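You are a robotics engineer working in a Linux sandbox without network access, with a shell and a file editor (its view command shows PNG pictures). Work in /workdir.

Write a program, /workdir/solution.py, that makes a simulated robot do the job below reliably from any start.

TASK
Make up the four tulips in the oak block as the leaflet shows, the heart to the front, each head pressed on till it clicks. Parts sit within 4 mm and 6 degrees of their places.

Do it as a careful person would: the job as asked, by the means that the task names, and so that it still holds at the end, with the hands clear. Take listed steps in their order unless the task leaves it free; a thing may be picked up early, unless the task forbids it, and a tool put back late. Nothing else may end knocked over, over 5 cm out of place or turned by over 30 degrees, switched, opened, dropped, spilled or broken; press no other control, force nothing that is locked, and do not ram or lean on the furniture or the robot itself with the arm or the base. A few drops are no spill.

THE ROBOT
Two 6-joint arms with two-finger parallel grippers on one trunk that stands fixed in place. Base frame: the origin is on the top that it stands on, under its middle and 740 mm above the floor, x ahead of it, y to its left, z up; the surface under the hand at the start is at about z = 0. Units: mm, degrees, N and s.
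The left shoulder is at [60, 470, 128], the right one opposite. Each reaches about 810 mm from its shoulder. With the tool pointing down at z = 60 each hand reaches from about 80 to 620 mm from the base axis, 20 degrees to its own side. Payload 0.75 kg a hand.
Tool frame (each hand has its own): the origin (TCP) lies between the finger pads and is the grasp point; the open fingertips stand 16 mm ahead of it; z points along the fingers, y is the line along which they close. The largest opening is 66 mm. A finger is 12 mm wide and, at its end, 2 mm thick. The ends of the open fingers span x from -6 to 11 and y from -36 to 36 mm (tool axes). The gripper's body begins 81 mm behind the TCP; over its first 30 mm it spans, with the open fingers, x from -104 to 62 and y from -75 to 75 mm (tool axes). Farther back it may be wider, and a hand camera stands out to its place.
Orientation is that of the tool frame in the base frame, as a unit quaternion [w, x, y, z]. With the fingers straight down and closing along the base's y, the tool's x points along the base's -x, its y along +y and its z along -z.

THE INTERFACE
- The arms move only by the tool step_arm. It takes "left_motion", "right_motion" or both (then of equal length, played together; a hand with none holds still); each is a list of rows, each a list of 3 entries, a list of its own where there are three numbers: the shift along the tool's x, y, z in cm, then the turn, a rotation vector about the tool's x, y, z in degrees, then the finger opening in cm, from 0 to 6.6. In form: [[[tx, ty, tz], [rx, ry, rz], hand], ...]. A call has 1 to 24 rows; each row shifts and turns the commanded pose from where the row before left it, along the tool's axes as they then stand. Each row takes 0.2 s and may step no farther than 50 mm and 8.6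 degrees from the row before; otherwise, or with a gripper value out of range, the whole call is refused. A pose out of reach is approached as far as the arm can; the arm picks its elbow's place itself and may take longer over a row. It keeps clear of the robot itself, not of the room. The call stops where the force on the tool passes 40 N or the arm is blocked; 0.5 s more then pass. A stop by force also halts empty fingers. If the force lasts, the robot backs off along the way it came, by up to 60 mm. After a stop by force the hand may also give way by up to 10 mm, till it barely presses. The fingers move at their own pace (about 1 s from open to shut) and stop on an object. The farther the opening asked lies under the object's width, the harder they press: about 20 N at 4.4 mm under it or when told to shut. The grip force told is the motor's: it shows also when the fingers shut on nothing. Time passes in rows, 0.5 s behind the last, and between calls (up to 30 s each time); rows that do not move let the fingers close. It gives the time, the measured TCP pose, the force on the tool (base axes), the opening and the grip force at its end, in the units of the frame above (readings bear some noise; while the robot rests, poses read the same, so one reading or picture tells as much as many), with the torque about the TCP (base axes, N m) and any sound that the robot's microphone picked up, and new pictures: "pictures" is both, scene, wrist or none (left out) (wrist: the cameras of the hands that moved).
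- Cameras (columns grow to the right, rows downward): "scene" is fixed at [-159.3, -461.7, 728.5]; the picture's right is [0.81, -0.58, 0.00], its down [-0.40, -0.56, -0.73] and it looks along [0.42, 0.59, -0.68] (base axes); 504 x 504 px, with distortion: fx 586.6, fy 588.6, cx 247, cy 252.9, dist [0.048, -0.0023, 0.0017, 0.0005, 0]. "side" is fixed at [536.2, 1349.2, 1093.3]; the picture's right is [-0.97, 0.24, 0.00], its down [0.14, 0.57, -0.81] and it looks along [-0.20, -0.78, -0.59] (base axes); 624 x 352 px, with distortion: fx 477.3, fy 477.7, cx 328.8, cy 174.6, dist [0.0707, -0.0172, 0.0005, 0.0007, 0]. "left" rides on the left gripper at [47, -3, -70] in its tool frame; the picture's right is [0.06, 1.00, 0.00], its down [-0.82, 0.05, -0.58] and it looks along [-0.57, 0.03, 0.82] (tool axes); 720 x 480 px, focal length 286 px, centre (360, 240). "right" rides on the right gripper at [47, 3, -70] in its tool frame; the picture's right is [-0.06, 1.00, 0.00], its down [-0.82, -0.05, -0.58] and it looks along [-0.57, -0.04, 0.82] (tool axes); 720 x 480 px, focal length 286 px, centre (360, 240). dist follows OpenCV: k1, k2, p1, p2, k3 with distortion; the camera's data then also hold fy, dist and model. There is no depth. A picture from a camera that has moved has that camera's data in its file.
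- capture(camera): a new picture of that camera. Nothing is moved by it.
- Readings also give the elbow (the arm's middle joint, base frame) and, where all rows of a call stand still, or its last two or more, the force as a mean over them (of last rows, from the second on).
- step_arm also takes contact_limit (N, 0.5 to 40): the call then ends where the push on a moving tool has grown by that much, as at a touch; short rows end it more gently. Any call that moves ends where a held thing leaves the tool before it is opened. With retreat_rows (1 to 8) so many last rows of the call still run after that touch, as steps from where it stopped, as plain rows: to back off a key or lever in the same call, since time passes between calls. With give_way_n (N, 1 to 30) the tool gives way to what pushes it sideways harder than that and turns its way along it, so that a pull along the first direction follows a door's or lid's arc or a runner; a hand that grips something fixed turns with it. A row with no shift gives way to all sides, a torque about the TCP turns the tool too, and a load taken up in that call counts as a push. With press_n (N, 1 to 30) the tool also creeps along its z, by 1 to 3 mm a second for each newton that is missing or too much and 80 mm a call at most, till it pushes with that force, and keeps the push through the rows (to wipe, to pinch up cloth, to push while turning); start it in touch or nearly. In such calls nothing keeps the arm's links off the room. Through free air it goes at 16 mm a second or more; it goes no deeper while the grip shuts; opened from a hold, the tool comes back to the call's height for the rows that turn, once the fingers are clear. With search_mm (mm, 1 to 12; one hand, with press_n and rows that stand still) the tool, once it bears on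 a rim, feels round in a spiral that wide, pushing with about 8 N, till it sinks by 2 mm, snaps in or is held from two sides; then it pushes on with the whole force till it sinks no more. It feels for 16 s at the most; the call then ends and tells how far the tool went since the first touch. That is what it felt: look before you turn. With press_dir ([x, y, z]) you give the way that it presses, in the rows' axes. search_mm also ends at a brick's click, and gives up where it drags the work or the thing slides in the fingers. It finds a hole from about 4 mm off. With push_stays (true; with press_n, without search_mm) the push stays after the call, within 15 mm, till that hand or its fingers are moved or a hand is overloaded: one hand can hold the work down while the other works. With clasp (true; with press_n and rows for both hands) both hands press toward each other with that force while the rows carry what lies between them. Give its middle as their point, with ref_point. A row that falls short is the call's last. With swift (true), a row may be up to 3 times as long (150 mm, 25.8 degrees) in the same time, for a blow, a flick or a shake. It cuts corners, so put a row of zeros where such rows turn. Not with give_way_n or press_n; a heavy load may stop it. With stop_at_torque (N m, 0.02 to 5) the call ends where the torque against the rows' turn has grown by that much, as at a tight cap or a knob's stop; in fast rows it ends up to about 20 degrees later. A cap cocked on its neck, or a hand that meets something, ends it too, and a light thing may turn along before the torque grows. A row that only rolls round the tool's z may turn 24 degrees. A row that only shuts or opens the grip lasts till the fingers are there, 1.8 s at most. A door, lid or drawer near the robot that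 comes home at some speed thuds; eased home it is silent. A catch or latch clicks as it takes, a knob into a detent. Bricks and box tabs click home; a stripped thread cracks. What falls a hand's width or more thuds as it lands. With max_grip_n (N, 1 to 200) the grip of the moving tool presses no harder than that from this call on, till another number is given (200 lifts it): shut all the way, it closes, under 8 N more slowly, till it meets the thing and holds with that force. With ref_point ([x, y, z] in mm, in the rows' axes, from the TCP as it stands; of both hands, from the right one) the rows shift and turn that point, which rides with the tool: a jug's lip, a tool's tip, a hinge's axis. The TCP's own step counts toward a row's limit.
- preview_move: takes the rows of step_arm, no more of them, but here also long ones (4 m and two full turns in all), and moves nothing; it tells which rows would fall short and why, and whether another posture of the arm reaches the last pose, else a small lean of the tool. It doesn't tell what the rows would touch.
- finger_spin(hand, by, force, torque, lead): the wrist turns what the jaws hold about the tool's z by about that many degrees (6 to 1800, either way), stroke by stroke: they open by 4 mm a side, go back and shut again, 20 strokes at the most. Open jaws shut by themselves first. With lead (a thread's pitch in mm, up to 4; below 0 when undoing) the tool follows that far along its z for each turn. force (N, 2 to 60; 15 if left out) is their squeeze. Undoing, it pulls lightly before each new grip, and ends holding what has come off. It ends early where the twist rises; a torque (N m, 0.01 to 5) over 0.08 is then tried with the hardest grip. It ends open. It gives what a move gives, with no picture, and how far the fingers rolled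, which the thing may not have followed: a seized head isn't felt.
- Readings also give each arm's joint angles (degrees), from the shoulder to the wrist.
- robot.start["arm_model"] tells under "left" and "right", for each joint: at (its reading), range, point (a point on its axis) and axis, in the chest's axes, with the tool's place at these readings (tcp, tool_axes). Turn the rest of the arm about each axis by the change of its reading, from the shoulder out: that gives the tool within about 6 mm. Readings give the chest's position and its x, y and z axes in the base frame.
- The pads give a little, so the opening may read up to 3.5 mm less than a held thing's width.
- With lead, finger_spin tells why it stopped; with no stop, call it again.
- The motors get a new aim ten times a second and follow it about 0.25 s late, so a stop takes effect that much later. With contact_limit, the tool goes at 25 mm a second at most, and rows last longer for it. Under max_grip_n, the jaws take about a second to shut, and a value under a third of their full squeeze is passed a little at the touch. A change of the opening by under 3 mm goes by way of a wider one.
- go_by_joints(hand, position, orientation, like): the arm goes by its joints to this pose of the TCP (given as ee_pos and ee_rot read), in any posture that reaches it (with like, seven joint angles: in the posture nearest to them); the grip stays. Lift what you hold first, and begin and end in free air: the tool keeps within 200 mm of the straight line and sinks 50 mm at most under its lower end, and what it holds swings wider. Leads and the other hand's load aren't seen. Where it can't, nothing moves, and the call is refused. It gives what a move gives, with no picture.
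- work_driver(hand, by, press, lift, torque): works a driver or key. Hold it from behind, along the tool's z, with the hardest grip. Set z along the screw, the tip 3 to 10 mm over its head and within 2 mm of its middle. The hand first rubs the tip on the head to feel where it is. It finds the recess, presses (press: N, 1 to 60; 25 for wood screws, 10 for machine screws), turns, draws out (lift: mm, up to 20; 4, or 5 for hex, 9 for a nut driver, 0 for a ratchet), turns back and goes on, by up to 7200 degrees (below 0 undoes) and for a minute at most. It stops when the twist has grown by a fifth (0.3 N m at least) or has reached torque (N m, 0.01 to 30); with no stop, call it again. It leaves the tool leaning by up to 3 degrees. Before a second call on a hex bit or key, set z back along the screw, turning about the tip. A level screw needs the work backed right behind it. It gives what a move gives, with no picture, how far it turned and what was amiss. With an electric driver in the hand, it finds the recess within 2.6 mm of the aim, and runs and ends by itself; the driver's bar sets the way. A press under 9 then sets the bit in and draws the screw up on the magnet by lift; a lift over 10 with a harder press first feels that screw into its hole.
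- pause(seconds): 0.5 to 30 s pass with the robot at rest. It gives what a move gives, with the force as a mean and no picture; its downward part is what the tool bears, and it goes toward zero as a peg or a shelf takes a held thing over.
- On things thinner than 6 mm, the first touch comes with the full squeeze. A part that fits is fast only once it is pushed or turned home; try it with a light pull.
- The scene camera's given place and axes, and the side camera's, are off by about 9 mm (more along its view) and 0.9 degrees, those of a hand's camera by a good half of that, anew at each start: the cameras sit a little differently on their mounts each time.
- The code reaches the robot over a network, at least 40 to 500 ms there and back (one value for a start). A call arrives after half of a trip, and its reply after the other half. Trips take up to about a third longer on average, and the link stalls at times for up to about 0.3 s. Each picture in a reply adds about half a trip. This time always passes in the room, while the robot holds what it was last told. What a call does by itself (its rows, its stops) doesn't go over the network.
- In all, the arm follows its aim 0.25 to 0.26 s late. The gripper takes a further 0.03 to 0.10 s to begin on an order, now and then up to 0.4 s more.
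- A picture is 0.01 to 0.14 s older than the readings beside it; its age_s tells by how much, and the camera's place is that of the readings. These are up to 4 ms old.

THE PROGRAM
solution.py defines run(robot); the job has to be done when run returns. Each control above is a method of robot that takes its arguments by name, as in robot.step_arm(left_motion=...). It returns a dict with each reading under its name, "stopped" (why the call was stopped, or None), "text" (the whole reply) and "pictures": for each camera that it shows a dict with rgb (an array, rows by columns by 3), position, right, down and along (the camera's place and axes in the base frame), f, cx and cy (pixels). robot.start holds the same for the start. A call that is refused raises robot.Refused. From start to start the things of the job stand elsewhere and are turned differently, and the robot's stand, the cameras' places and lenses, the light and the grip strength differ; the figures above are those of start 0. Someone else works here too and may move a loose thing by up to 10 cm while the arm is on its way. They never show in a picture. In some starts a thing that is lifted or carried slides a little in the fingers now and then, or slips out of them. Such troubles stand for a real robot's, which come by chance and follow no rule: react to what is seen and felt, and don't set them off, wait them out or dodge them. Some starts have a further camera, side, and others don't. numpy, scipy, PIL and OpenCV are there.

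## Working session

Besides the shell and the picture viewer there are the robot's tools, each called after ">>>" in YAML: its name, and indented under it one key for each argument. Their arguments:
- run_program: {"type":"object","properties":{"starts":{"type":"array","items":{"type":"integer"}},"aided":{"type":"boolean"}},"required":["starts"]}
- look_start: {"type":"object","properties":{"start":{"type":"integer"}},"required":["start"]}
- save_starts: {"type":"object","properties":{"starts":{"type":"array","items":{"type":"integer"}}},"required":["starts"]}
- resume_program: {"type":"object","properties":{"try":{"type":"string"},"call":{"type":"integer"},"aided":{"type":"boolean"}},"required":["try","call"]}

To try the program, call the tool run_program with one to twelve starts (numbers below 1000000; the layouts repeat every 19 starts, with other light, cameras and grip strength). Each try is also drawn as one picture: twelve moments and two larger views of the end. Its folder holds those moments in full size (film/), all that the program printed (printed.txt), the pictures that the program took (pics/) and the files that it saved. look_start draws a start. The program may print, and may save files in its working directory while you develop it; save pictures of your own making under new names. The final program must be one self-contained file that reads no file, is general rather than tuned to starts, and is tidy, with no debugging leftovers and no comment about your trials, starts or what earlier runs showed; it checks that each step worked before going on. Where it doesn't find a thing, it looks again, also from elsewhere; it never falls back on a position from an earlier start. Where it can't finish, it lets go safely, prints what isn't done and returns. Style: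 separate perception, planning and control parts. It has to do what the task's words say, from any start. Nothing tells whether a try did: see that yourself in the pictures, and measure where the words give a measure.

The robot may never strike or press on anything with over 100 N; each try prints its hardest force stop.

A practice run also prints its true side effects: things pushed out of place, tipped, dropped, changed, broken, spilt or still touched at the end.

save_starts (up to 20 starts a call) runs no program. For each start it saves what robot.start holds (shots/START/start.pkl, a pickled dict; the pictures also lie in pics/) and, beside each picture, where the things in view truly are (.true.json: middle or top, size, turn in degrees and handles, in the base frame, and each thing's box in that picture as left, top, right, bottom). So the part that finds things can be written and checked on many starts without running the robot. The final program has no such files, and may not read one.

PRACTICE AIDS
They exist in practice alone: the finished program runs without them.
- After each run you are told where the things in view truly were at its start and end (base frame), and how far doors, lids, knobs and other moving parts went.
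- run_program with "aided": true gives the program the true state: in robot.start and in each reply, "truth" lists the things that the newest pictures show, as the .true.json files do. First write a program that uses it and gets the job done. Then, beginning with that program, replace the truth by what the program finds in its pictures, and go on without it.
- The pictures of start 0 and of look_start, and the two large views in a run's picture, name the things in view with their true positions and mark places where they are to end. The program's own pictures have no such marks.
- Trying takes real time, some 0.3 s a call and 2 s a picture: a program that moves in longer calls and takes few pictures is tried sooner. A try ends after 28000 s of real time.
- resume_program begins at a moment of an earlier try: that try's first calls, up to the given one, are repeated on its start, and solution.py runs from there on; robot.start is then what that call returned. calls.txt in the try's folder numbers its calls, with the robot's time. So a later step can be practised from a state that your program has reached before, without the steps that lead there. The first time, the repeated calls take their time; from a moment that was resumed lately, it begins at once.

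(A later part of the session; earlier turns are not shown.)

```bash
cd /workdir; cat w/s4_control.py w/s5_job.py
```

```text
# =============================================================================================
# Control: soft, sticky joints under a controller that takes steps of the tool
# =============================================================================================

class Arm:
    """One arm: where it is, what it was last told, and what it carries."""

    # How far the command must lead a joint to move it against friction, and its N m per degree.
    FRICTION = np.array([0.12, 0.85, 0.35, 0.04, 0.1, 0.0])
    STIFFNESS = np.array([2.5, 4.8, 5.3, 1.1, 1.25, 0.5])
    # How far a joint gives way to gravity, in degrees for a N m.
    DROOP = np.array([0.0, -0.28, 0.0, 0.7, 0.4, 0.0])
    # The controller passes over very small steps unless a little roll comes with them.
    WIGGLE = np.array([0.0, 0.0, 0.0, 0.0, 0.0, 0.8])

    def __init__(self, side, start):
        self.side = side
        self.model = ArmModel(side, start)
        self.read = self.model.start_joints
        self.aim = self.read.copy()
        self.opening = self.width = WIDE_OPEN
        self.squeeze = 200.0
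        self.sag, self.trend = np.array([0.0, -1.3, 0.0, 0.0, 0.0, 0.0]), np.zeros(6)
        self.part, self.held, self.source = None, None, None
        self.force = np.zeros(3)

    @property
    def joints(self):
        return self.model.true_joints(self.read)

    @property
    def tool(self):
        return self.model.tool(self.joints)

    @property
    def load(self):
        return NO_BALLS if self.part is None else place_balls(self.held, self.part.bulk)

    @property
    def holds(self):
        """Whether the fingers still span the part that they took."""
        return self.part is not None and self.width > 0.5 * self.part.width

    @property
    def foot(self):
        """The held part's foot in the tool frame."""
        return self.held[:3, 3]

    def body(self, joints=None):
        """Balls all over the arm, with the margin that the other arm keeps."""
        joints = self.joints if joints is None else joints
        hand = place_balls(self.model.tool(joints), np.vstack([HandShape(self.width).balls, self.load]))
        return np.vstack([link_balls(self.model, joints), hand]) + (0, 0, 0, 10.0)

    def strain(self, joints, force, point=(0.0, 0.0, 0.0)):
        """What to add to the command for the hand to push with this force at a point of the tool."""
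        return np.degrees(force @ self.model.rates(joints, point)) / 1000.0 / self.STIFFNESS

    def rest(self, read):
        """The command under which the joints stay at these read angles without strain."""
        return read - self.sag - self.DROOP * self.model.loads(read)

    def aims_along(self, path):
        """Commands that take the joints along a path of read angles, leading each against its friction."""
        aims = []
        for before, after in zip([self.read] + path, path):
            ways = np.sign(after - before) * (np.abs(after - before) > 0.02)
            self.trend = np.where(ways, ways, self.trend)
            aims.append(self.rest(after) + ways * self.FRICTION)
        return aims

    def step_toward(self, goal, point, weights):
        """The best small step toward these true joint angles, for the place of a point of the tool.

        The big joints move jerkily, so they stay stuck where the wrist can make up for them.
        """
        error = goal - self.joints
        rates = np.vstack([self.model.rates(self.joints, point) * np.array(weights)[:, None],
                           0.3 * self.model.chain(self.joints)[2].T])
        options = []
        for big in itertools.product((False, True), repeat=3):
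            free = np.array(big + (True,) * 3)
            step = np.zeros(6)
            step[free] = np.linalg.lstsq(rates[:, free], rates @ error, rcond=None)[0]
            jerks = free * np.sqrt(self.FRICTION) * np.where(step * self.trend > 0, 0.07, 0.2) * length(rates.T)
            options.append((length(np.r_[rates @ (error - step), jerks]), step))
        return min(options, key=lambda option: option[0])[1]

    def rows_to(self, aim):
        """Rows that take the command to these read angles, none longer than a row may be."""
        before, after = self.model.chain(self.aim)[0], self.model.chain(aim)[0]
        step = inverse(before) @ after
        rotation = turn_vector(step)
        if length(step[:3, 3]) > 48 or length(rotation) > 8.4 or np.abs(aim - self.aim).max() > 16:
            return self.rows_to((self.aim + aim) / 2) + self.rows_to(aim)
        self.aim = aim
        return [[(step[:3, 3] / 10).tolist(), rotation.tolist(), self.opening / 10]]


class Rig:
    """Both arms and their cameras."""

    def __init__(self, robot, scene):
        self.robot, self.scene = robot, scene
        self.left, self.right = Arm("left", robot.start), Arm("right", robot.start)
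        self.arms = self.left, self.right
        self.snaps = 0

    def other(self, arm):
        return self.right if arm is self.left else self.left

    def take_in(self, reply):
        for arm in self.arms:
            arm.read = arm.model.joints_in(reply)
            arm.width = reply[arm.side + "_gripper_width"]
            arm.force = np.array(reply[arm.side + "_force"])
        self.snaps += any(line.startswith("heard") and ("snap" in line or "click" in line) for line in reply["text"].splitlines())
        return reply

    def send(self, aims, **options):
        """Plays lists of commands, by arm, together."""
        rows = {arm: [] for arm in aims}
        for k in range(max(map(len, aims.values()))):
            for arm, some in aims.items():
                rows[arm] += arm.rows_to(some[min(k, len(some) - 1)])
            for arm in aims:
                rows[arm] += arm.rows_to(arm.aim) * (max(map(len, rows.values())) - len(rows[arm]))
        for k in range(0, max(map(len, rows.values())), 24):
            motions = {arm.side + "_motion": some[k:k + 24] for arm, some in rows.items()}
            reply = self.take_in(self.robot.step_arm(**motions, **options))
            if reply["stopped"] or "now the measured one" in reply["text"]:
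                for arm in aims:
                    arm.aim = arm.read.copy()
                raise Trouble(reply["stopped"] or "an arm fell short")

    def follow(self, arm, path, learn=0.0):
        """Takes an arm along true joint angles; learn is the share of its miss that is put down to sag."""
        path = [arm.model.read_joints(joints) for joints in path]
        last = path[-1] - ([arm.read] + path)[-2]
        aims, rest = arm.aims_along(path), arm.rest(path[-1])
        self.send({arm: aims + [aim + arm.WIGGLE * way for aim in (aims[-1], rest) for way in (1, -1)] + [rest]})
        NOTES.append((LOG[-1]["n"], "follow", arm.side, path[-1], arm.read, last, arm.sag.copy(), learn, len(path)))
        telling = (np.abs(last) > 0.02) | (np.arange(6) > 2)
        arm.sag += learn * telling * np.clip(arm.read - path[-1], -1.0, 1.0)

    def carry(self, poses, forces):
        """Takes both tools through lists of poses together, each pushing with its list of forces."""
        aims = {}
        for arm in self.arms:
            path = [arm.model.read_joints(self.joints_for(arm, pose)) for pose in poses[arm]]
            some = [aim + arm.strain(joints, force) for aim, joints, force in zip(arm.aims_along(path), path, forces[arm])]
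            aims[arm] = some + [some[-1] + arm.WIGGLE, some[-1]]
        self.send(aims)

    def space(self, arm, opening=None, load=None, ignore=(), other=None):
        """The arm's room. other stands for the other arm's body where that is to be elsewhere."""
        obstacles = self.scene.obstacles(ignore, self.other(arm).body() if other is None else other)
        return Space(arm.model, obstacles, arm.width if opening is None else opening,
                     arm.load if load is None else load)

    def joints_for(self, arm, pose):
        joints = arm.model.reach(pose, arm.model.SPARE)
        if joints is None:
            raise Trouble(f"the {arm.side} arm can't reach a pose")
        return joints

    def travel(self, arm, pose):
        """Goes to a pose by any free path."""
        self.follow(arm, self.space(arm).route(arm.joints, self.joints_for(arm, pose)), 0.5)

    def park(self, arm):
        """Takes a hand out of the other's way."""
        side = 1.0 if arm is self.left else -1.0
        pose = frame(hand_axes(-30 * side, 0), (260.0, 370.0 * side, 270.0))
        if length(arm.tool[:3, 3] - pose[:3, 3]) > 40:
            self.travel(arm, pose)

    def line(self, arm, poses, pace):
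        """The joint path that takes the tool through the poses in straight steps of this length."""
        path = []
        for a, b in zip([arm.tool] + list(poses), poses):
            span = max(length(b[:3, 3] - a[:3, 3]), 2.5 * length(turn_vector(inverse(a) @ b)))
            shares = np.linspace(0, 1, int(span / pace) + 2)[1:]
            path += [self.joints_for(arm, between(a, b, share)) for share in shares]
        return path

    def slide(self, arm, *poses, pace=12.0, learn=0.7):
        self.follow(arm, self.line(arm, poses, pace), learn)

    def nudge(self, arm, pose, point, weights=(1.0, 1.0, 0.4), learn=0.5):
        """One small move that brings a point of the tool toward where this pose has it."""
        self.follow(arm, [arm.joints + arm.step_toward(self.joints_for(arm, pose), point, weights)], learn)

    def settle(self, arm, pose, within, point=(0.0, 0.0, 0.0), weights=(1.0, 1.0, 0.4), tries=5):
        """Nudges the joints until a point of the tool is where this pose has it."""
        for _ in range(tries):
            note("settle", place(arm.tool, point) - place(pose, point))
            if length((place(pose, point) - place(arm.tool, point)) * weights) < within:
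                return
            self.nudge(arm, pose, point, weights)

    def rub(self, arm, point, radius):
        """Circles a point of the tool by the wrist alone, and keeps up whatever push there is."""
        rates = arm.tool[:3, :3].T @ arm.model.rates(arm.joints, point)[:, 3:5]
        steps = [np.linalg.lstsq(rates, heading(60 * k) * (1.5, 1.0, 0.0) * radius, rcond=None)[0] for k in range(12)]
        self.send({arm: [arm.aim + np.r_[0.0, 0.0, 0.0, step, 0.0] for step in steps] + [arm.aim] * 2})

    def press(self, arm, most):
        """Presses the held part down harder and harder, until it snaps; returns whether it did."""
        snaps, rest = self.snaps, arm.aim
        for force in np.arange(3.0, most + 0.1, 3.0):
            if self.snaps == snaps:
                self.send({arm: [rest + arm.strain(arm.joints, -Z * force, arm.foot)] * 2})
                note("press", force, place(arm.tool, arm.foot), arm.force, self.snaps)
        return self.snaps > snaps

    def relax(self, arm):
        self.send({arm: [(arm.aim + arm.rest(arm.read)) / 2] + [arm.rest(arm.read)] * 2})

    def grip(self, arm, opening, force=200.0):
        """Moves the fingers alone and returns the opening that they come to."""
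        if (opening, force) != (arm.opening, arm.squeeze):
            arm.opening, arm.squeeze = float(opening), force
            self.send({arm: [arm.aim] * 2}, max_grip_n=force)
        return arm.width

    def look(self, *arms):
        """New pictures from the cameras of these arms, at rest."""
        still = {arm.side + "_motion": arm.rows_to(arm.aim) for arm in arms}
        reply = self.take_in(self.robot.step_arm(pictures="wrist", **still))
        hands = {arm: [place(arm.tool, solid) for solid in hand_solids(arm.width)] for arm in self.arms}
        views = [View(arm.model, reply, hands[self.other(arm)]) for arm in arms]
        return views if len(arms) > 1 else views[0]


# =============================================================================================
# The job: looking
# =============================================================================================

class Table:
    """What is known of the things on the table, and the looking that it comes from."""

    def __init__(self, rig):
        self.rig, self.scene = rig, rig.scene
        self.block, self.calibrated = None, False
        self.stems = [Stem(size) for size in STEM_LENGTHS]
        self.leaves = [Leaf(number) for number in range(1, len(HOLES) + 1)]
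        self.heads = [Head(colour) for colour in HEAD_COLOURS]
        # Until they have been seen, the parts and the leaflet may be anywhere within these.
        self.scene.put_box("unseen", frame(origin=(300, 0, 0)), (500, 600, 85))
        self.scene.put_box("leaflet", frame(turn(Y * 25), (440, 110, 0)) @ frame(origin=(100, 0, 100)), (100, 320, 200))

    def put(self, part, pose):
        part.pose = pose
        self.scene.drop(part.name)
        if pose is not None:
            part.last_seen = place(pose, part.probes[:, :3].mean(0))
            self.scene.balls[part.name] = place_balls(pose, part.bulk)

    def put_block(self, pose):
        self.block = levelled(pose)
        self.scene.put_box("block", self.block, (*BLOCK_HALF, BLOCK_TOP), rim=True)

    def hole(self, number):
        return frame(origin=place(self.block, HOLES[number]))

    def views_of(self, arm, spot, distance, count, azimuth=None):
        self.rig.park(self.rig.other(arm))
        self.rig.grip(arm, WIDE_OPEN)
        views = []
        for pose in survey_views(self.rig.space(arm), np.array(spot, float), distance, count, azimuth):
            self.rig.travel(arm, pose)
            views.append(self.rig.look(arm))
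        return views

    def seek_block(self, arm):
        """Looks over the table from several places until the block is seen."""
        side = 1.0 if arm is self.rig.right else -1.0
        spots = [(320, 20), (250, 20), (390, 20), (320, 140), (320, -100)]
        if self.block is not None:
            spots.insert(0, self.block[:2, 3])
        for (x, y), azimuth, distance in itertools.product(spots, (50, 10), (330, 380)):
            pose = aim_camera(arm.model, np.array([x, y, BLOCK_TOP]), side * azimuth, 0, distance)
            if self.rig.space(arm).room([pose]) > 18:
                self.rig.travel(arm, pose)
                fit = find_block(self.rig.look(arm))
                if fit:
                    self.put_block(refit_block([fit.marks[0].view], fit.pose).pose if self.calibrated else fit.pose)
                    return fit
        raise Trouble("the block is not to be seen")

    def calibrate(self):
        """Looks at the block from many postures, to learn how each arm and camera is off."""
        rig = self.rig
        for _ in range(3):
            finger_fits, block_fits = [], []
            for arm in (rig.right, rig.left):
                rig.park(rig.other(arm))
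                fits = [self.seek_block(arm)]
                for pose in varied_views(rig.space(arm), place(self.block, Z * BLOCK_TOP), 8):
                    rig.travel(arm, pose)
                    fits.append(find_block(rig.look(arm)))
                fits = [fit for fit in fits if fit]
                finger_fits += find_fingers([fit.marks[0].view for fit in fits])
                block_fits += fits
            block, misfits = calibrate([arm.model for arm in rig.arms], finger_fits, block_fits, self.block)
            self.put_block(block)
            note("calibrate", misfits, [arm.model.errors.copy() for arm in rig.arms], self.block)
            if len(block_fits) >= 10 and np.percentile(misfits, 85) < 5:
                self.calibrated = True
                return [fit.marks[0].view for fit in block_fits]
        raise Trouble("the cameras could not be calibrated")

    def survey_stems(self):
        """Finds the stems and their rest, with the left hand's camera."""
        arm, seen = self.rig.left, []
        for spot in ((270, 260, 20), (220, 190, 20), (340, 320, 20), (200, 330, 20), (350, 170, 20)):
            views = self.views_of(arm, spot, 380, 2, -80)
            poses = [fit.pose @ frame(origin=Z * stem.size / 2) for stem, fit in find_stems(views, self.stems).items()]
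            seen += views
            if poses:
                middle = np.mean(poses, 0)
                views = self.views_of(arm, middle[:3, 3], 290, 3, bearing(middle[:3, 2]) - 90)
                for stem, fit in find_stems(views, self.stems).items():
                    self.put(stem, fit.pose)
            if all(stem.pose is not None for stem in self.stems):
                break
        raised = [stem.pose @ frame(origin=Z * stem.size / 2) for stem in self.stems if stem.pose is not None and stem.pose[2, 3] > 12]
        if raised:
            middle = np.mean(raised, 0)
            rest = flat_frame(*middle[:2, 3], bearing(middle[:3, 2]), middle[2, 3] - REST_STEMS)
            half = REST_HALF[1] + 20.0 * (len(self.stems) - len(raised))
            self.scene.put_box("rest", rest, (REST_HALF[0], half, REST_PLATE))
            for side in (1, -1):
                self.scene.put_box(f"rail {side}", rest @ frame(origin=X * REST_RAILS * side), (4.5, half, REST_TOP), rim=True)
        return seen

    def survey_board(self):
        """Finds the heads, the leaves and their peg board, with the right hand's camera."""
        arm, seen = self.rig.right, []
        for spot in ((310, -180, 30), (240, -110, 30), (400, -250, 30), (230, -270, 30), (400, -100, 30)):
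            views = self.views_of(arm, spot, 380, 3, 70)
            seen += views
            fits = [find_head(views, head, around(spot, 260)) for head in self.heads if head.colour != "white"]
            if sum(fit is not None for fit in fits) < 2:
                continue
            middle = np.median([fit.pose[:3, 3] for fit in fits if fit], 0)
            views = self.views_of(arm, middle + (80, 10, 15), 260, 4, 80)
            for head in self.heads:
                fit = find_head(views, head, around(middle, 130))
                self.put(head, fit and fit.pose)
            for leaf, fit in zip(self.leaves, find_leaves(views, around(middle + (130, 10, 0), 170), len(self.leaves))):
                self.put(leaf, fit.pose)
            if all(part.pose is not None for part in self.leaves + self.heads):
                break
        feet = np.array([part.pose[:3, 3] for part in self.leaves + self.heads if part.pose is not None and part.pose[2, 2] > 0.9])
        board = find_board(views, feet)
        if board is None:
            raise Trouble("the peg board is not to be seen")
        self.scene.put_box("board", board, (*BOARD_HALF, BOARD_TOP), rim=True)
        self.scene.balls["pegs"] = balls(place(board, np.vstack([PEGS + Z * z for z in (2, 6, 10, PEG_TOP - BOARD_TOP - 2)])), 2.8)
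        self.scene.put_box("beyond the board", frame(origin=(300, board[1, 3] - 460, 0)), (500, 300, 45))
        note("board", board)
        return seen

    def survey(self):
        views = self.calibrate()[::2] + self.survey_stems() + self.survey_board()
        for view in views:
            view.update()
        leaflet = find_leaflet(views)
        if leaflet is not None:
            back = frame(turn(Y * LEAFLET_LEAN)) @ frame(origin=(70, 0, LEAFLET_HEIGHT / 2))
            self.scene.put_box("leaflet", leaflet @ back, (73, LEAFLET_HALF + 5, LEAFLET_HEIGHT / 2 + 5), rim=True)
            self.scene.put_box("leaflet's foot", leaflet @ frame(origin=X * (LEAFLET_DEPTH + 60) / 2), (LEAFLET_DEPTH / 2 - 25, LEAFLET_HALF + 5, 100))
        self.scene.drop("unseen")
        note("survey", leaflet, {part.name: part.pose for part in self.stems + self.leaves + self.heads} and 0)
        note("parts", [(part.name, part.pose) for part in self.stems + self.leaves + self.heads])

    def rescan(self, part, spot, distance, radius):
        """Takes new pictures of a place and notes the loose parts of this one's kind that they show."""
        arm = self.rig.left if spot[1] > 20 else self.rig.right
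        views, region = self.views_of(arm, (*spot[:2], 20.0), distance, 3), around(spot, radius)
        if len(views) < 2:
            return
        if isinstance(part, Stem):
            for stem, fit in find_stems(views, self.stems).items():
                if not stem.fitted:
                    self.put(stem, fit.pose)
        elif isinstance(part, Head):
            fit = find_head(views, part, region)
            self.put(part, fit and fit.pose)
        else:
            self.put(part, None)
            for fit in find_leaves(views, region, len(self.leaves)):
                known = [leaf for leaf in self.leaves if leaf.pose is not None and length(leaf.pose[:3, 3] - fit.pose[:3, 3]) < 12]
                leaf = next(iter(known or [leaf for leaf in [part] + self.leaves if leaf.pose is None and not leaf.fitted]), None)
                if leaf is not None and not leaf.fitted:
                    self.put(leaf, fit.pose)

    def search(self, part):
        """Looks for a part where it was last, then all over the table."""
        spots = sorted(box_corners((200, 400), (-330, -110, 110, 330), [0]), key=lambda spot: length(spot - part.last_seen))
        for spot in [part.last_seen] + spots:
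            self.rescan(part, spot, 330, 200)
            if part.pose is not None:
                self.rescan(part, part.last_seen, 260, 90)
            if part.pose is not None:
                note("found", part.name, part.pose)
                return
        raise Trouble(f"the {part.name} is not to be found")

    def close_looks(self, arm, target, pitches, count, ignore):
        """Yields pictures of a thing on the block from one side after another."""
        rig = self.rig
        rig.park(rig.other(arm))
        rig.grip(arm, WIDE_OPEN)
        seen = self.scene.obstacles([part.name for part in ignore])
        for pose in close_views(rig.space(arm), target, pitches, seen, self.block[:3, 0], count):
            rig.travel(arm, pose)
            yield rig.look(arm)
```

```bash
cd /workdir; cat w/s6_job.py
```

```text
# =============================================================================================
# The job: handling
# =============================================================================================

class Hands:
    """Picks parts up and puts them on their seats. One hand works while the other's camera watches."""

    def __init__(self, rig, table):
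        self.rig, self.table = rig, table
        self.random = np.random.default_rng(0)
        # After setbacks, chance has a say in the choice of grasps and ways, so that others get tried.
        self.setbacks = 0

    def whim(self):
        return self.random.uniform(0.0, 1.5 * self.setbacks)

    def working_space(self, arm, part, opening):
        """The arm's room at a part, with its hand empty and the other arm away."""
        return self.rig.space(arm, part.width + opening, NO_BALLS, other=NO_BALLS)

    def choose(self, parts, grasps_of, seat=None):
        """The best arm, part and grasp, of those with which a part can be put on the seat."""
        options = []
        for arm, part in itertools.product(self.rig.arms, parts):
            at_seat = self.rig.space(arm, part.width + 10.0, NO_BALLS, [part.name], NO_BALLS)

            @functools.cache
            def fits(height, pitch, depth):
                held = inverse(hand_on(Grasp(height, pitch, 0.0, depth, 0.0)))
                return seat is None or any(ways_onto(at_seat, seat._replace(most=seat.least), held))

            grasps = [grasp._replace(cost=grasp.cost + self.whim()) for grasp in grasps_of(part)]
            best = best_grasp(self.working_space(arm, part, 14.0), part, grasps, lambda grasp: fits(grasp.height, grasp.pitch, grasp.depth))
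            if best:
                options.append((best[0] - length(arm.model.shoulder - part.last_seen) / 150, arm, part, best[1]))
        if not options:
            raise Trouble(f"there is no room to grasp the {parts[0].name}")
        note("grasp", [(option[0], option[1].side, option[2].name, list(option[3])) for option in sorted(options, key=lambda option: -option[0])[:2]])
        return max(options, key=lambda option: option[0])[1:]

    def grasp(self, arm, part, grasp):
        rig = self.rig
        rig.park(rig.other(arm))
        rig.grip(arm, part.width + 14.0)
        rig.travel(arm, backed(part.pose @ hand_on(grasp), 50))
        fit = find_again(rig.look(arm), part)
        moved = length(place(fit.pose, Z * grasp.height) - place(part.pose, Z * grasp.height))
        note("again", fit.support, moved, fit.pose)
        if fit.support > 0.4 and moved < 6:
            self.table.put(part, fit.pose)
        elif not part.fitted:
            self.table.put(part, None)
            raise Trouble(f"the {part.name} is no longer where it was")
        tool = part.pose @ hand_on(grasp)
        rig.slide(arm, backed(tool, 30), backed(tool, 8))
        rig.settle(arm, tool, 1.0, weights=(1.0, 1.0, 1.0))
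        arm.part, arm.held = part, inverse(hand_on(grasp))
        width = rig.grip(arm, 0.0, 20.0)
        note("gripped", width, arm.tool[:3, 3] - tool[:3, 3])
        if not 0.6 * part.width < width < part.width + 4:
            self.let_go(arm)
            self.table.put(part, part.pose if part.fitted else None)
            raise Trouble(f"the fingers missed the {part.name}")
        self.table.put(part, None)

    def take(self, parts, seat):
        """Sees to it that a hand holds one of these parts; returns that arm."""
        for arm in self.rig.arms:
            if arm.part in parts:
                return arm
        for part in parts:
            if part.pose is None:
                self.table.search(part)
        arm, part, grasp = self.choose(parts, lambda part: grasps_for(part, -(seat.heading or 0.0)), seat)
        self.grasp(arm, part, grasp)
        arm.source = arm.tool
        axis = (arm.tool @ arm.held)[:3, 2]
        self.rig.slide(arm, shifted(arm.tool, 22 * (axis if axis[2] > 0.9 else Z)), pace=4.0, learn=0.3)
        self.rig.slide(arm, shifted(arm.tool, Z * 23))
        return arm

    def let_go(self, arm, pose=None):
        """Opens the fingers and draws the hand back; the part is then at this pose, or where the hand had it."""
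        part, pose = arm.part, arm.tool @ arm.held if pose is None else pose
        self.rig.grip(arm, part.width + 10.0)
        arm.part = None
        self.table.put(part, pose)
        self.rig.slide(arm, backed(arm.tool, 15), backed(arm.tool, RETREAT), pace=9.0)

    def put_back(self, arm):
        """Returns the held part to where it came from."""
        part = arm.part
        self.rig.park(self.rig.other(arm))
        self.rig.travel(arm, shifted(arm.source, Z * 45))
        self.rig.slide(arm, shifted(arm.source, Z * 2), pace=4.0, learn=0.0)
        self.let_go(arm)
        self.table.put(part, None)

    def bring(self, arm, seat, elevation):
        """Takes the held part over a seat; returns the way, and the poses from which the other hand can watch."""
        rig, watcher = self.rig, self.rig.other(arm)
        way = min(ways_onto(self.working_space(arm, arm.part, 10.0), seat, arm.held), key=lambda way: way.cost + self.whim(), default=None)
        if way is None:
            name = arm.part.name
            self.put_back(arm)
            raise Trouble(f"there is no room to fit the {name}")
        note("way", way.cost, bearing(way.tool[:3, 2]), way.depth, arm.model.reach(way.tool))
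        rig.park(watcher)
        rig.grip(watcher, WIDE_OPEN)
        rig.travel(arm, shifted(way.tool, Z * 2 * HOVER))
        low = shifted(way.tool, -Z * way.depth)
        swept = [arm.body(arm.model.reach(pose, arm.model.SPARE)) for pose in (way.tool, between(way.tool, low, 0.5), low, backed(low, RETREAT))]
        space = rig.space(watcher, other=np.vstack([arm.body()] + swept))
        return way, watching_poses(space, seat.pose[:3, 3], elevation, arm, shifted(way.tool, Z * HOVER / 2),
                                   rig.scene.obstacles(["block"]), self.table.block[:3, 0], watcher.joints)

    def see_held(self, arm, views, play):
        """Measures anew how the part sits in the hand; returns whether it was seen."""
        pads = arm.tool @ frame(origin=(PAD_MIDDLE, 0.0, 7.0))
        fit = find_held(views, arm.part, arm.tool @ arm.held, pads, play)
        if fit.support < 0.55:
            fit = max(fit, find_held(views, arm.part, arm.tool @ arm.held, pads, 3.0), key=lambda fit: fit.support)
        change = inverse(pads) @ fit.pose @ inverse(arm.tool @ arm.held) @ pads
        note("held", fit.support, change[:3, 3], turn_vector(change))
        if fit.support > 0.35:
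            arm.held = inverse(arm.tool) @ fit.pose
            if abs(turn_vector(change)[1]) > 9:
                raise Trouble(f"the {arm.part.name} has turned in the fingers")
        return fit.support > 0.35

    def over(self, arm, seat, gap):
        """The tool pose that has the held part in line with a seat, its foot so far above it."""
        part = arm.tool @ arm.held
        return frame(turn_onto(part[:3, 2], seat[:3, 2]) @ part[:3, :3], place(seat, Z * gap)) @ inverse(arm.held)

    def line_up(self, arm, find_seat, gaps):
        """Corrects the hand by both cameras until the part is right over its seat; returns the seat or None."""
        rig, unseen = self.rig, 0
        for attempt in range(9):
            views = rig.look(arm, rig.other(arm))
            if not arm.holds:
                raise Trouble(f"the {arm.part.name} has slipped")
            seat = find_seat(views)
            if seat is None or not self.see_held(arm, views, 1.0 if attempt == unseen else 0.4):
                note("unseen", seat)
                unseen += 1
                if unseen > 1 + attempt // 3:
                    break
                continue
            off = inverse(seat) @ arm.tool @ arm.held
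            aside, lean = length(off[:2, 3]), angle_between(off[:3, 2], Z)
            note("off", off[:3, 3], lean, seat)
            if aside < 0.5 + 0.07 * attempt and lean < 2.5 + 0.2 * attempt and off[2, 3] < gaps[1] + 2:
                return seat
            rough = aside > 2.5 or lean > 5
            rig.settle(arm, self.over(arm, seat, gaps[0 if rough else 1]), 0.8 if rough else 0.45, arm.foot, tries=4)
        return None

    def depth(self, arm, seat):
        return -place(inverse(seat) @ arm.tool, arm.foot)[2]

    def lower(self, arm, seat, depths):
        """Lowers the held part in small steps and rubs it in where it lags; returns how deep it has got."""
        start = self.over(arm, seat, 0.0)
        for depth in depths:
            self.rig.nudge(arm, shifted(start, -seat[:3, 2] * depth), arm.foot, (1.0, 1.0, 0.7), 0.0)
            note("lower", depth, place(inverse(seat) @ arm.tool, arm.foot), arm.force)
            if self.depth(arm, seat) < depth - 2.5:
                self.rig.rub(arm, arm.foot, 1.5)
                note("rubbed", depth, place(inverse(seat) @ arm.tool, arm.foot), arm.force)
            if self.depth(arm, seat) < depth - 4.5:
                break
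        return self.depth(arm, seat)

    def mate(self, arm, seat, find_seat, elevation, enter):
        """Gets the held part started on its seat by enter(measured seat); returns that frame and the way."""
        rig = self.rig
        way, watches = self.bring(arm, seat, elevation)
        try:
            for watch in itertools.islice(watches, 3):
                note("watch", bearing(watch[:3, 2]), angle_between(watch[:3, 2], -Z), rig.other(arm).model.reach(watch))
                rig.travel(rig.other(arm), watch)
                rig.slide(arm, shifted(way.tool, Z * HOVER), pace=5.0)
                for _ in range(2):
                    found = self.line_up(arm, find_seat, (10.0, 3.5))
                    if found is None:
                        break
                    if enter(found):
                        return found, way
                    rig.look(arm, rig.other(arm))
                    rig.slide(arm, self.over(arm, found, 10.0), pace=4.0, learn=0.0)
            raise Trouble(f"the {arm.part.name} would not go on")
        except Trouble:
            if not arm.holds:
                # A part that slips over its seat may well have fallen onto it.
                return seat.pose, None
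            rig.slide(arm, shifted(arm.tool, Z * (2 * HOVER + self.depth(arm, seat.pose))), pace=5.0, learn=0.0)
            raise

    def push_home(self, part, excess):
        """Takes hold of a part that sits too high, and pushes it down."""
        home = shifted(part.pose, -Z * excess)
        lift = BLOCK_TOP + 12 - part.pose[2, 3] if isinstance(part, Stem) else 0.0
        arm, _, grasp = self.choose([part], lambda part: [grasp._replace(height=grasp.height + lift) for grasp in grasps_for(part)])
        self.grasp(arm, part, grasp)
        try:
            self.rig.slide(arm, shifted(arm.tool, -Z * min(excess, 20.0)), pace=4.0, learn=0.0)
            self.rig.press(arm, 12.0 if isinstance(part, Head) else 3.0)
            self.rig.relax(arm)
        finally:
            self.let_go(arm, home)

    def swing(self, leaf, angle):
        """Turns a leaf on its stem by swinging the hand that holds its collar, in as many strokes as it takes."""
        rig, foot = self.rig, leaf.pose[:3, 3] * (1, 1, 0) + Z * BLOCK_TOP
        options = [(best_swing(rig.space(arm, leaf.width + 11.0, NO_BALLS, [leaf.name], NO_BALLS), foot, angle), arm) for arm in rig.arms]
        options = [(best[0] + self.whim() + (length(arm.tool[:3, 3] - foot) > 250) / 3, arm, *best[1:]) for best, arm in options if best]
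        if not options:
            raise Trouble(f"there is no room to turn the {leaf.name}")
        _, arm, pitch, first, last = min(options, key=lambda option: option[0])
        note("swing", angle, arm.side, pitch, first, last)
        arc = [collar_hand(foot, azimuth, pitch) for azimuth in np.linspace(first, last, int(abs(last - first) / 4) + 2)]
        rig.park(rig.other(arm))
        rig.grip(arm, leaf.width + 11.0)
        rig.travel(arm, backed(arc[0], RETREAT))
        rig.slide(arm, backed(arc[0], 30), backed(arc[0], 8))
        try:
            for stroke in range(round(angle / (last - first))):
                if stroke:
                    rig.slide(arm, *arc[::-1], learn=0.3)
                rig.settle(arm, arc[0], 1.0, weights=(1.0, 1.0, 1.0))
                note("collar", rig.grip(arm, 0.0, 10.0))
                rig.slide(arm, *arc[1:], learn=0.0)
                note("swung", arm.tool[:3, 3] - arc[-1][:3, 3], bearing(arm.tool[:3, 2]), arm.width, arm.force)
                rig.grip(arm, leaf.width + 11.0)
        finally:
            rig.grip(arm, leaf.width + 11.0)
            rig.slide(arm, backed(arm.tool, 15), backed(arm.tool, RETREAT), pace=9.0)
        self.table.put(leaf, flat_frame(*foot[:2], bearing(leaf.pose[:3, 0]) + angle, BLOCK_TOP))
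        return arm

    def move_block(self, hold, steps):
        """Squeezes the block between both hands and takes it through these poses, with these pitches of the hands."""
        rig, block = self.rig, self.table.block
        steps = [(block, steps[0][1])] + (steps[1:] or steps)

        def carry(steps, force, gap=0.0):
            rig.carry({arm: [end_hand(pose, hold, arm.side, pitches[k], gap) for pose, pitches in steps] for k, arm in enumerate(rig.arms)},
                      {arm: [pose[:3, 0] * hold.left_end * force * (2 * k - 1) for pose, _ in steps] for k, arm in enumerate(rig.arms)})

        def span():
            left, right = (place(arm.tool, (PAD_MIDDLE, 0.0, -2.0)) for arm in rig.arms)
            return flat_frame(*(left + right)[:2] / 2, bearing(left - right))

        rig.park(rig.right)
        for arm, pitch in zip(rig.arms, steps[0][1]):
            beside = end_hand(block, hold, arm.side, pitch, 7.0)
            rig.grip(arm, 0.0, 10.0)
            rig.travel(arm, shifted(beside, Z * 45))
            rig.slide(arm, beside, pace=8.0)
            rig.settle(arm, beside, 1.5, weights=(1.0, 1.0, 1.0), tries=2)
        try:
            for force in (0.0, 7.0, 14.0):
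                carry(steps[:1], force)
            grip = inverse(span()) @ block
            note("squeezed", grip, rig.left.force, rig.right.force, rig.left.tool[:3, 3], rig.right.tool[:3, 3])
            carry([(between(a, b, share), np.multiply(p, 1 - share) + np.multiply(q, share))
                   for (a, p), (b, q) in zip(steps, steps[1:]) for share in (1 / 3, 2 / 3, 1.0)], 14.0)
            goal, pitches = steps[-1]
            lead = 0.0
            for _ in range(4):
                lag = wrap(bearing(goal[:3, 0]) - bearing((span() @ grip)[:3, 0]))
                note("lag", lag, span() @ grip, rig.left.force, rig.right.force, rig.left.tool[:3, 3], rig.right.tool[:3, 3])
                if abs(lag) < 0.8:
                    break
                lead += 0.8 * lag
                carry([(goal @ flat_frame(0, 0, lead), pitches)] * 2, 14.0)
            self.table.put_block(span() @ grip)
            carry([(self.table.block, pitches)] * 2, 0.0, 6.0)
        finally:
            for arm in rig.arms:
                rig.slide(arm, shifted(arm.tool, Z * 45), pace=9.0, learn=0.3)


# =============================================================================================
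# The job: the leaflet's steps
# =============================================================================================

class Job:
    def __init__(self, robot):
        self.rig = Rig(robot, Scene())
        self.table = Table(self.rig)
        self.hands = Hands(self.rig, self.table)
        self.leaves = [None] * len(HOLES)

    def persist(self, step, *arguments):
        """Tries a step until it has worked."""
        for setbacks in range(6):
            self.hands.setbacks = setbacks
            try:
                if setbacks:
                    self.regroup(setbacks % 3 == 0)
                return step(*arguments)
            except Trouble as trouble:
                reason = trouble
                note("SETBACK", step.__name__, arguments, str(trouble))
        raise reason

    def regroup(self, afresh):
        """After a setback: forgets a part that has slipped, and puts one that is held back if asked to start afresh."""
        for arm in self.rig.arms:
            if arm.holds and afresh:
                self.hands.put_back(arm)
            elif arm.part is not None and not arm.holds:
                arm.part.last_seen = place(arm.tool @ arm.held, arm.part.probes[:, :3].mean(0))
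                arm.part = None

    def nearest_arm(self, point):
        return min(self.rig.arms, key=lambda arm: length(arm.tool[:3, 3] - point))

    def unfit(self, part):
        part.fitted = False
        self.table.put(part, None)
        raise Trouble(f"the {part.name} is not in its place")

    def turn_block(self):
        rig, table = self.rig, self.table
        for _ in range(7):
            rig.park(rig.left)
            rig.grip(rig.right, WIDE_OPEN)
            table.seek_block(rig.right)
            spaces = [rig.space(arm, 0.0, ignore=["block"], other=NO_BALLS) for arm in rig.arms]
            planner = BlockPlanner(spaces, rig.scene.obstacles(["block", "table"]), table.block)
            askew = abs(wrap(bearing(table.block[:3, 0]) - HEART_TO_FRONT))
            note("block", table.block, askew, planner.unfitness(planner.first), planner.unfitness(planner.goal))
            tell("oak block")
            if askew < 2.0 and planner.unfitness(planner.first) < planner.unfitness(planner.goal) + 15:
                return
            hold, steps = planner.first_stroke()
            note("stroke", hold, len(steps), steps[-1])
            if askew < 2.0 and len(steps) == 1:
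                return
            self.hands.move_block(hold, steps)
        raise Trouble("the block could not be turned")

    def insert_stem(self, number):
        hands, table = self.hands, self.table
        stem, seat = table.stems[number], Seat(table.hole(number), 11.0, HOLE_DEPTH - 4.0, None)
        if not stem.fitted:
            arm = hands.take([stem], seat)
            hole, way = hands.mate(arm, seat, lambda views: find_hole(views, seat.pose), 38,
                                   lambda hole: hands.lower(arm, hole, (-1, 2, 5, 8, 11)) > 7)
            if way:
                self.rig.slide(arm, hands.over(arm, hole, -way.depth), pace=3.0, learn=0.0)
            stem.fitted = True
            hands.let_go(arm, frame(origin=(*hole[:2, 3], BLOCK_TOP - HOLE_DEPTH)))
        self.check_stem(stem)

    def check_stem(self, stem):
        top = place(stem.pose, Z * stem.shoulder)
        excesses = (stem_excess(view, stem) for view in self.table.close_looks(self.nearest_arm(top), top, (55, 65), 4, [stem]))
        excess = next((excess for excess in excesses if excess is not None), None)
        note("stem excess", excess)
        if excess is None:
            self.unfit(stem)
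        if excess > 3.5:
            self.table.put(stem, shifted(stem.pose, Z * excess))
            self.hands.push_home(stem, excess)
            raise Trouble(f"the {stem.name} stood too high")

    def top_of(self, number):
        stem = self.table.stems[number]
        return stem.pose @ frame(origin=Z * stem.size)

    def thread_leaf(self, number):
        hands, table, stem = self.hands, self.table, self.table.stems[number]
        seat = Seat(self.top_of(number), 18.0, stem.size - HOLE_DEPTH - 2.0, bearing(table.block[:3, 0]) + LEAF_DIRECTIONS[number])
        if self.leaves[number] is None:
            arm = hands.take([leaf for leaf in table.leaves if not leaf.fitted], seat)
            leaf = arm.part
            top, way = hands.mate(arm, seat, lambda views: find_stem_top(views, stem), 8,
                                  lambda top: hands.lower(arm, top, (0, 3, 6, 9, 13)) > 8)
            foot = shifted(stem.pose, Z * HOLE_DEPTH)
            self.leaves[number], leaf.fitted = leaf, True
            try:
                if way:
                    line = frame(turn_onto(Z, top[:3, 3] - foot[:3, 3]), top[:3, 3])
                    self.rig.slide(arm, hands.over(arm, line, -way.depth), pace=6.0, learn=0.0)
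                    note("down", place(inverse(line) @ arm.tool, arm.foot), arm.force)
            finally:
                hands.let_go(arm, foot @ flat_frame(0, 0, bearing((arm.tool @ arm.held)[:3, 0])))
        self.point_leaf(number)

    def see_leaf(self, number):
        """Measures a threaded leaf; returns by how much it has yet to be turned."""
        table, leaf, stem = self.table, self.leaves[number], self.table.stems[number]
        hole, views = shifted(stem.pose, Z * HOLE_DEPTH), []
        target = hole[:3, 3] + Z * 42
        for view in table.close_looks(self.nearest_arm(target), target, (25, 40, 55, 65), 5, [leaf, stem]):
            views.append(view)
            if len(views) >= 3:
                block = refit_block(views, table.block)
                fit = find_threaded_leaf(views, hole, stem.size - HOLE_DEPTH)
                if fit:
                    table.put_block(block.pose if block.support > 0.15 else table.block)
                    table.put(leaf, fit.pose)
                    error = wrap(bearing(table.block[:3, 0]) + LEAF_DIRECTIONS[number] - bearing(np.cross(fit.pose[:3, 1], Z)))
                    note("leaf", number, error, fit.support, bearing(np.cross(fit.pose[:3, 1], Z)), block.support, bearing(block.pose[:3, 0]), fit.pose)
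                    tell_leaf(hole)
                    return error
        self.leaves[number] = None
        self.unfit(leaf)

    def point_leaf(self, number):
        for attempt in range(8):
            error, leaf = self.see_leaf(number), self.leaves[number]
            if leaf.pose[2, 3] > BLOCK_TOP + 3.5:
                self.hands.push_home(leaf, leaf.pose[2, 3] - BLOCK_TOP)
            elif abs(error) > 2.0 + 0.25 * attempt:
                self.hands.swing(leaf, error)
            else:
                return
        raise Trouble(f"leaf {number + 1} could not be pointed the right way")

    def press_head(self, number):
        rig, hands, stem, head = self.rig, self.hands, self.table.stems[number], self.table.heads[number]
        seat = Seat(self.top_of(number), SOCKET_HEIGHT + 2.0, SOCKET_HEIGHT + 2.0, None)

        def enter(top):
            snaps = rig.snaps
            if hands.lower(arm, top, (0.0, 2.0, 4.0)) > 0.5 and rig.snaps == snaps:
                rig.press(arm, 15.0)
            seated = rig.snaps > snaps or hands.depth(arm, top) > 6.0
            note("seated", seated, hands.depth(arm, top), rig.snaps - snaps)
            rig.relax(arm)
            return seated

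        if not head.fitted:
            arm = hands.take([head], seat)
            top, _ = hands.mate(arm, seat, lambda views: find_stem_top(views, stem), 5, enter)
            head.fitted = True
            hands.let_go(arm, frame(origin=(*top[:2, 3], seat.pose[2, 3] - PIN_LENGTH)))
        self.check_head(number)

    def check_head(self, number):
        table, head, views = self.table, self.table.heads[number], []
        target = head.pose[:3, 3] + Z * 10
        for view in table.close_looks(self.nearest_arm(target), target, (60, 70), 4, [head, table.stems[number]]):
            views.append(view)
            fit = fit_part(views, head, head.pose, [2, 2, 0.01, 4, 4, 3], (9, 5, 3, 2))
            excess = fit.pose[2, 3] - self.top_of(number)[2, 3] + PIN_LENGTH
            note("head", number, fit.support, excess, fit.pose)
            if len(views) >= 2 and fit.support > 0.3:
                table.put(head, fit.pose)
                if excess < 2.0:
                    return
                self.hands.push_home(head, 0.0)
                raise Trouble(f"the {head.name} sat too high")
        self.unfit(head)

    def steps(self):
        """The leaflet's steps in their order, then a last look at what the later ones may have upset."""
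        yield "looking over the table", self.table.survey
        yield "turning the block", self.turn_block
        for number in (0, 1, 2, 3):
            yield f"stem {number + 1}", self.insert_stem, number
        for number in (0, 3, 1, 2):
            yield f"leaf {number + 1}", self.thread_leaf, number
        for number in (0, 1, 3, 2):
            yield f"the {HEAD_COLOURS[number]} head", self.press_head, number
        for number in (0, 1, 2, 3):
            yield f"the last check of leaf {number + 1}", self.thread_leaf, number

    def clear_hands(self):
        for arm in self.rig.arms:
            for move in [self.hands.put_back] * arm.holds + [self.rig.park]:
                try:
                    move(arm)
                except Trouble as trouble:
                    print(f"The {arm.side} hand could not be cleared: {trouble}")


def run(robot):
    job = Job(robot)
    steps = list(job.steps())
    for k, (name, step, *arguments) in enumerate(steps):
        try:
            job.persist(step, *arguments)
            job.done = k + 1
            checkpoint(job, name)
        except Trouble as trouble:
            print(f"Stopped because {trouble}. Not done: {', '.join(name for name, *_ in steps[k:])}.")
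            break
    else:
        print("The four tulips are made up.")
    job.clear_hands()
```

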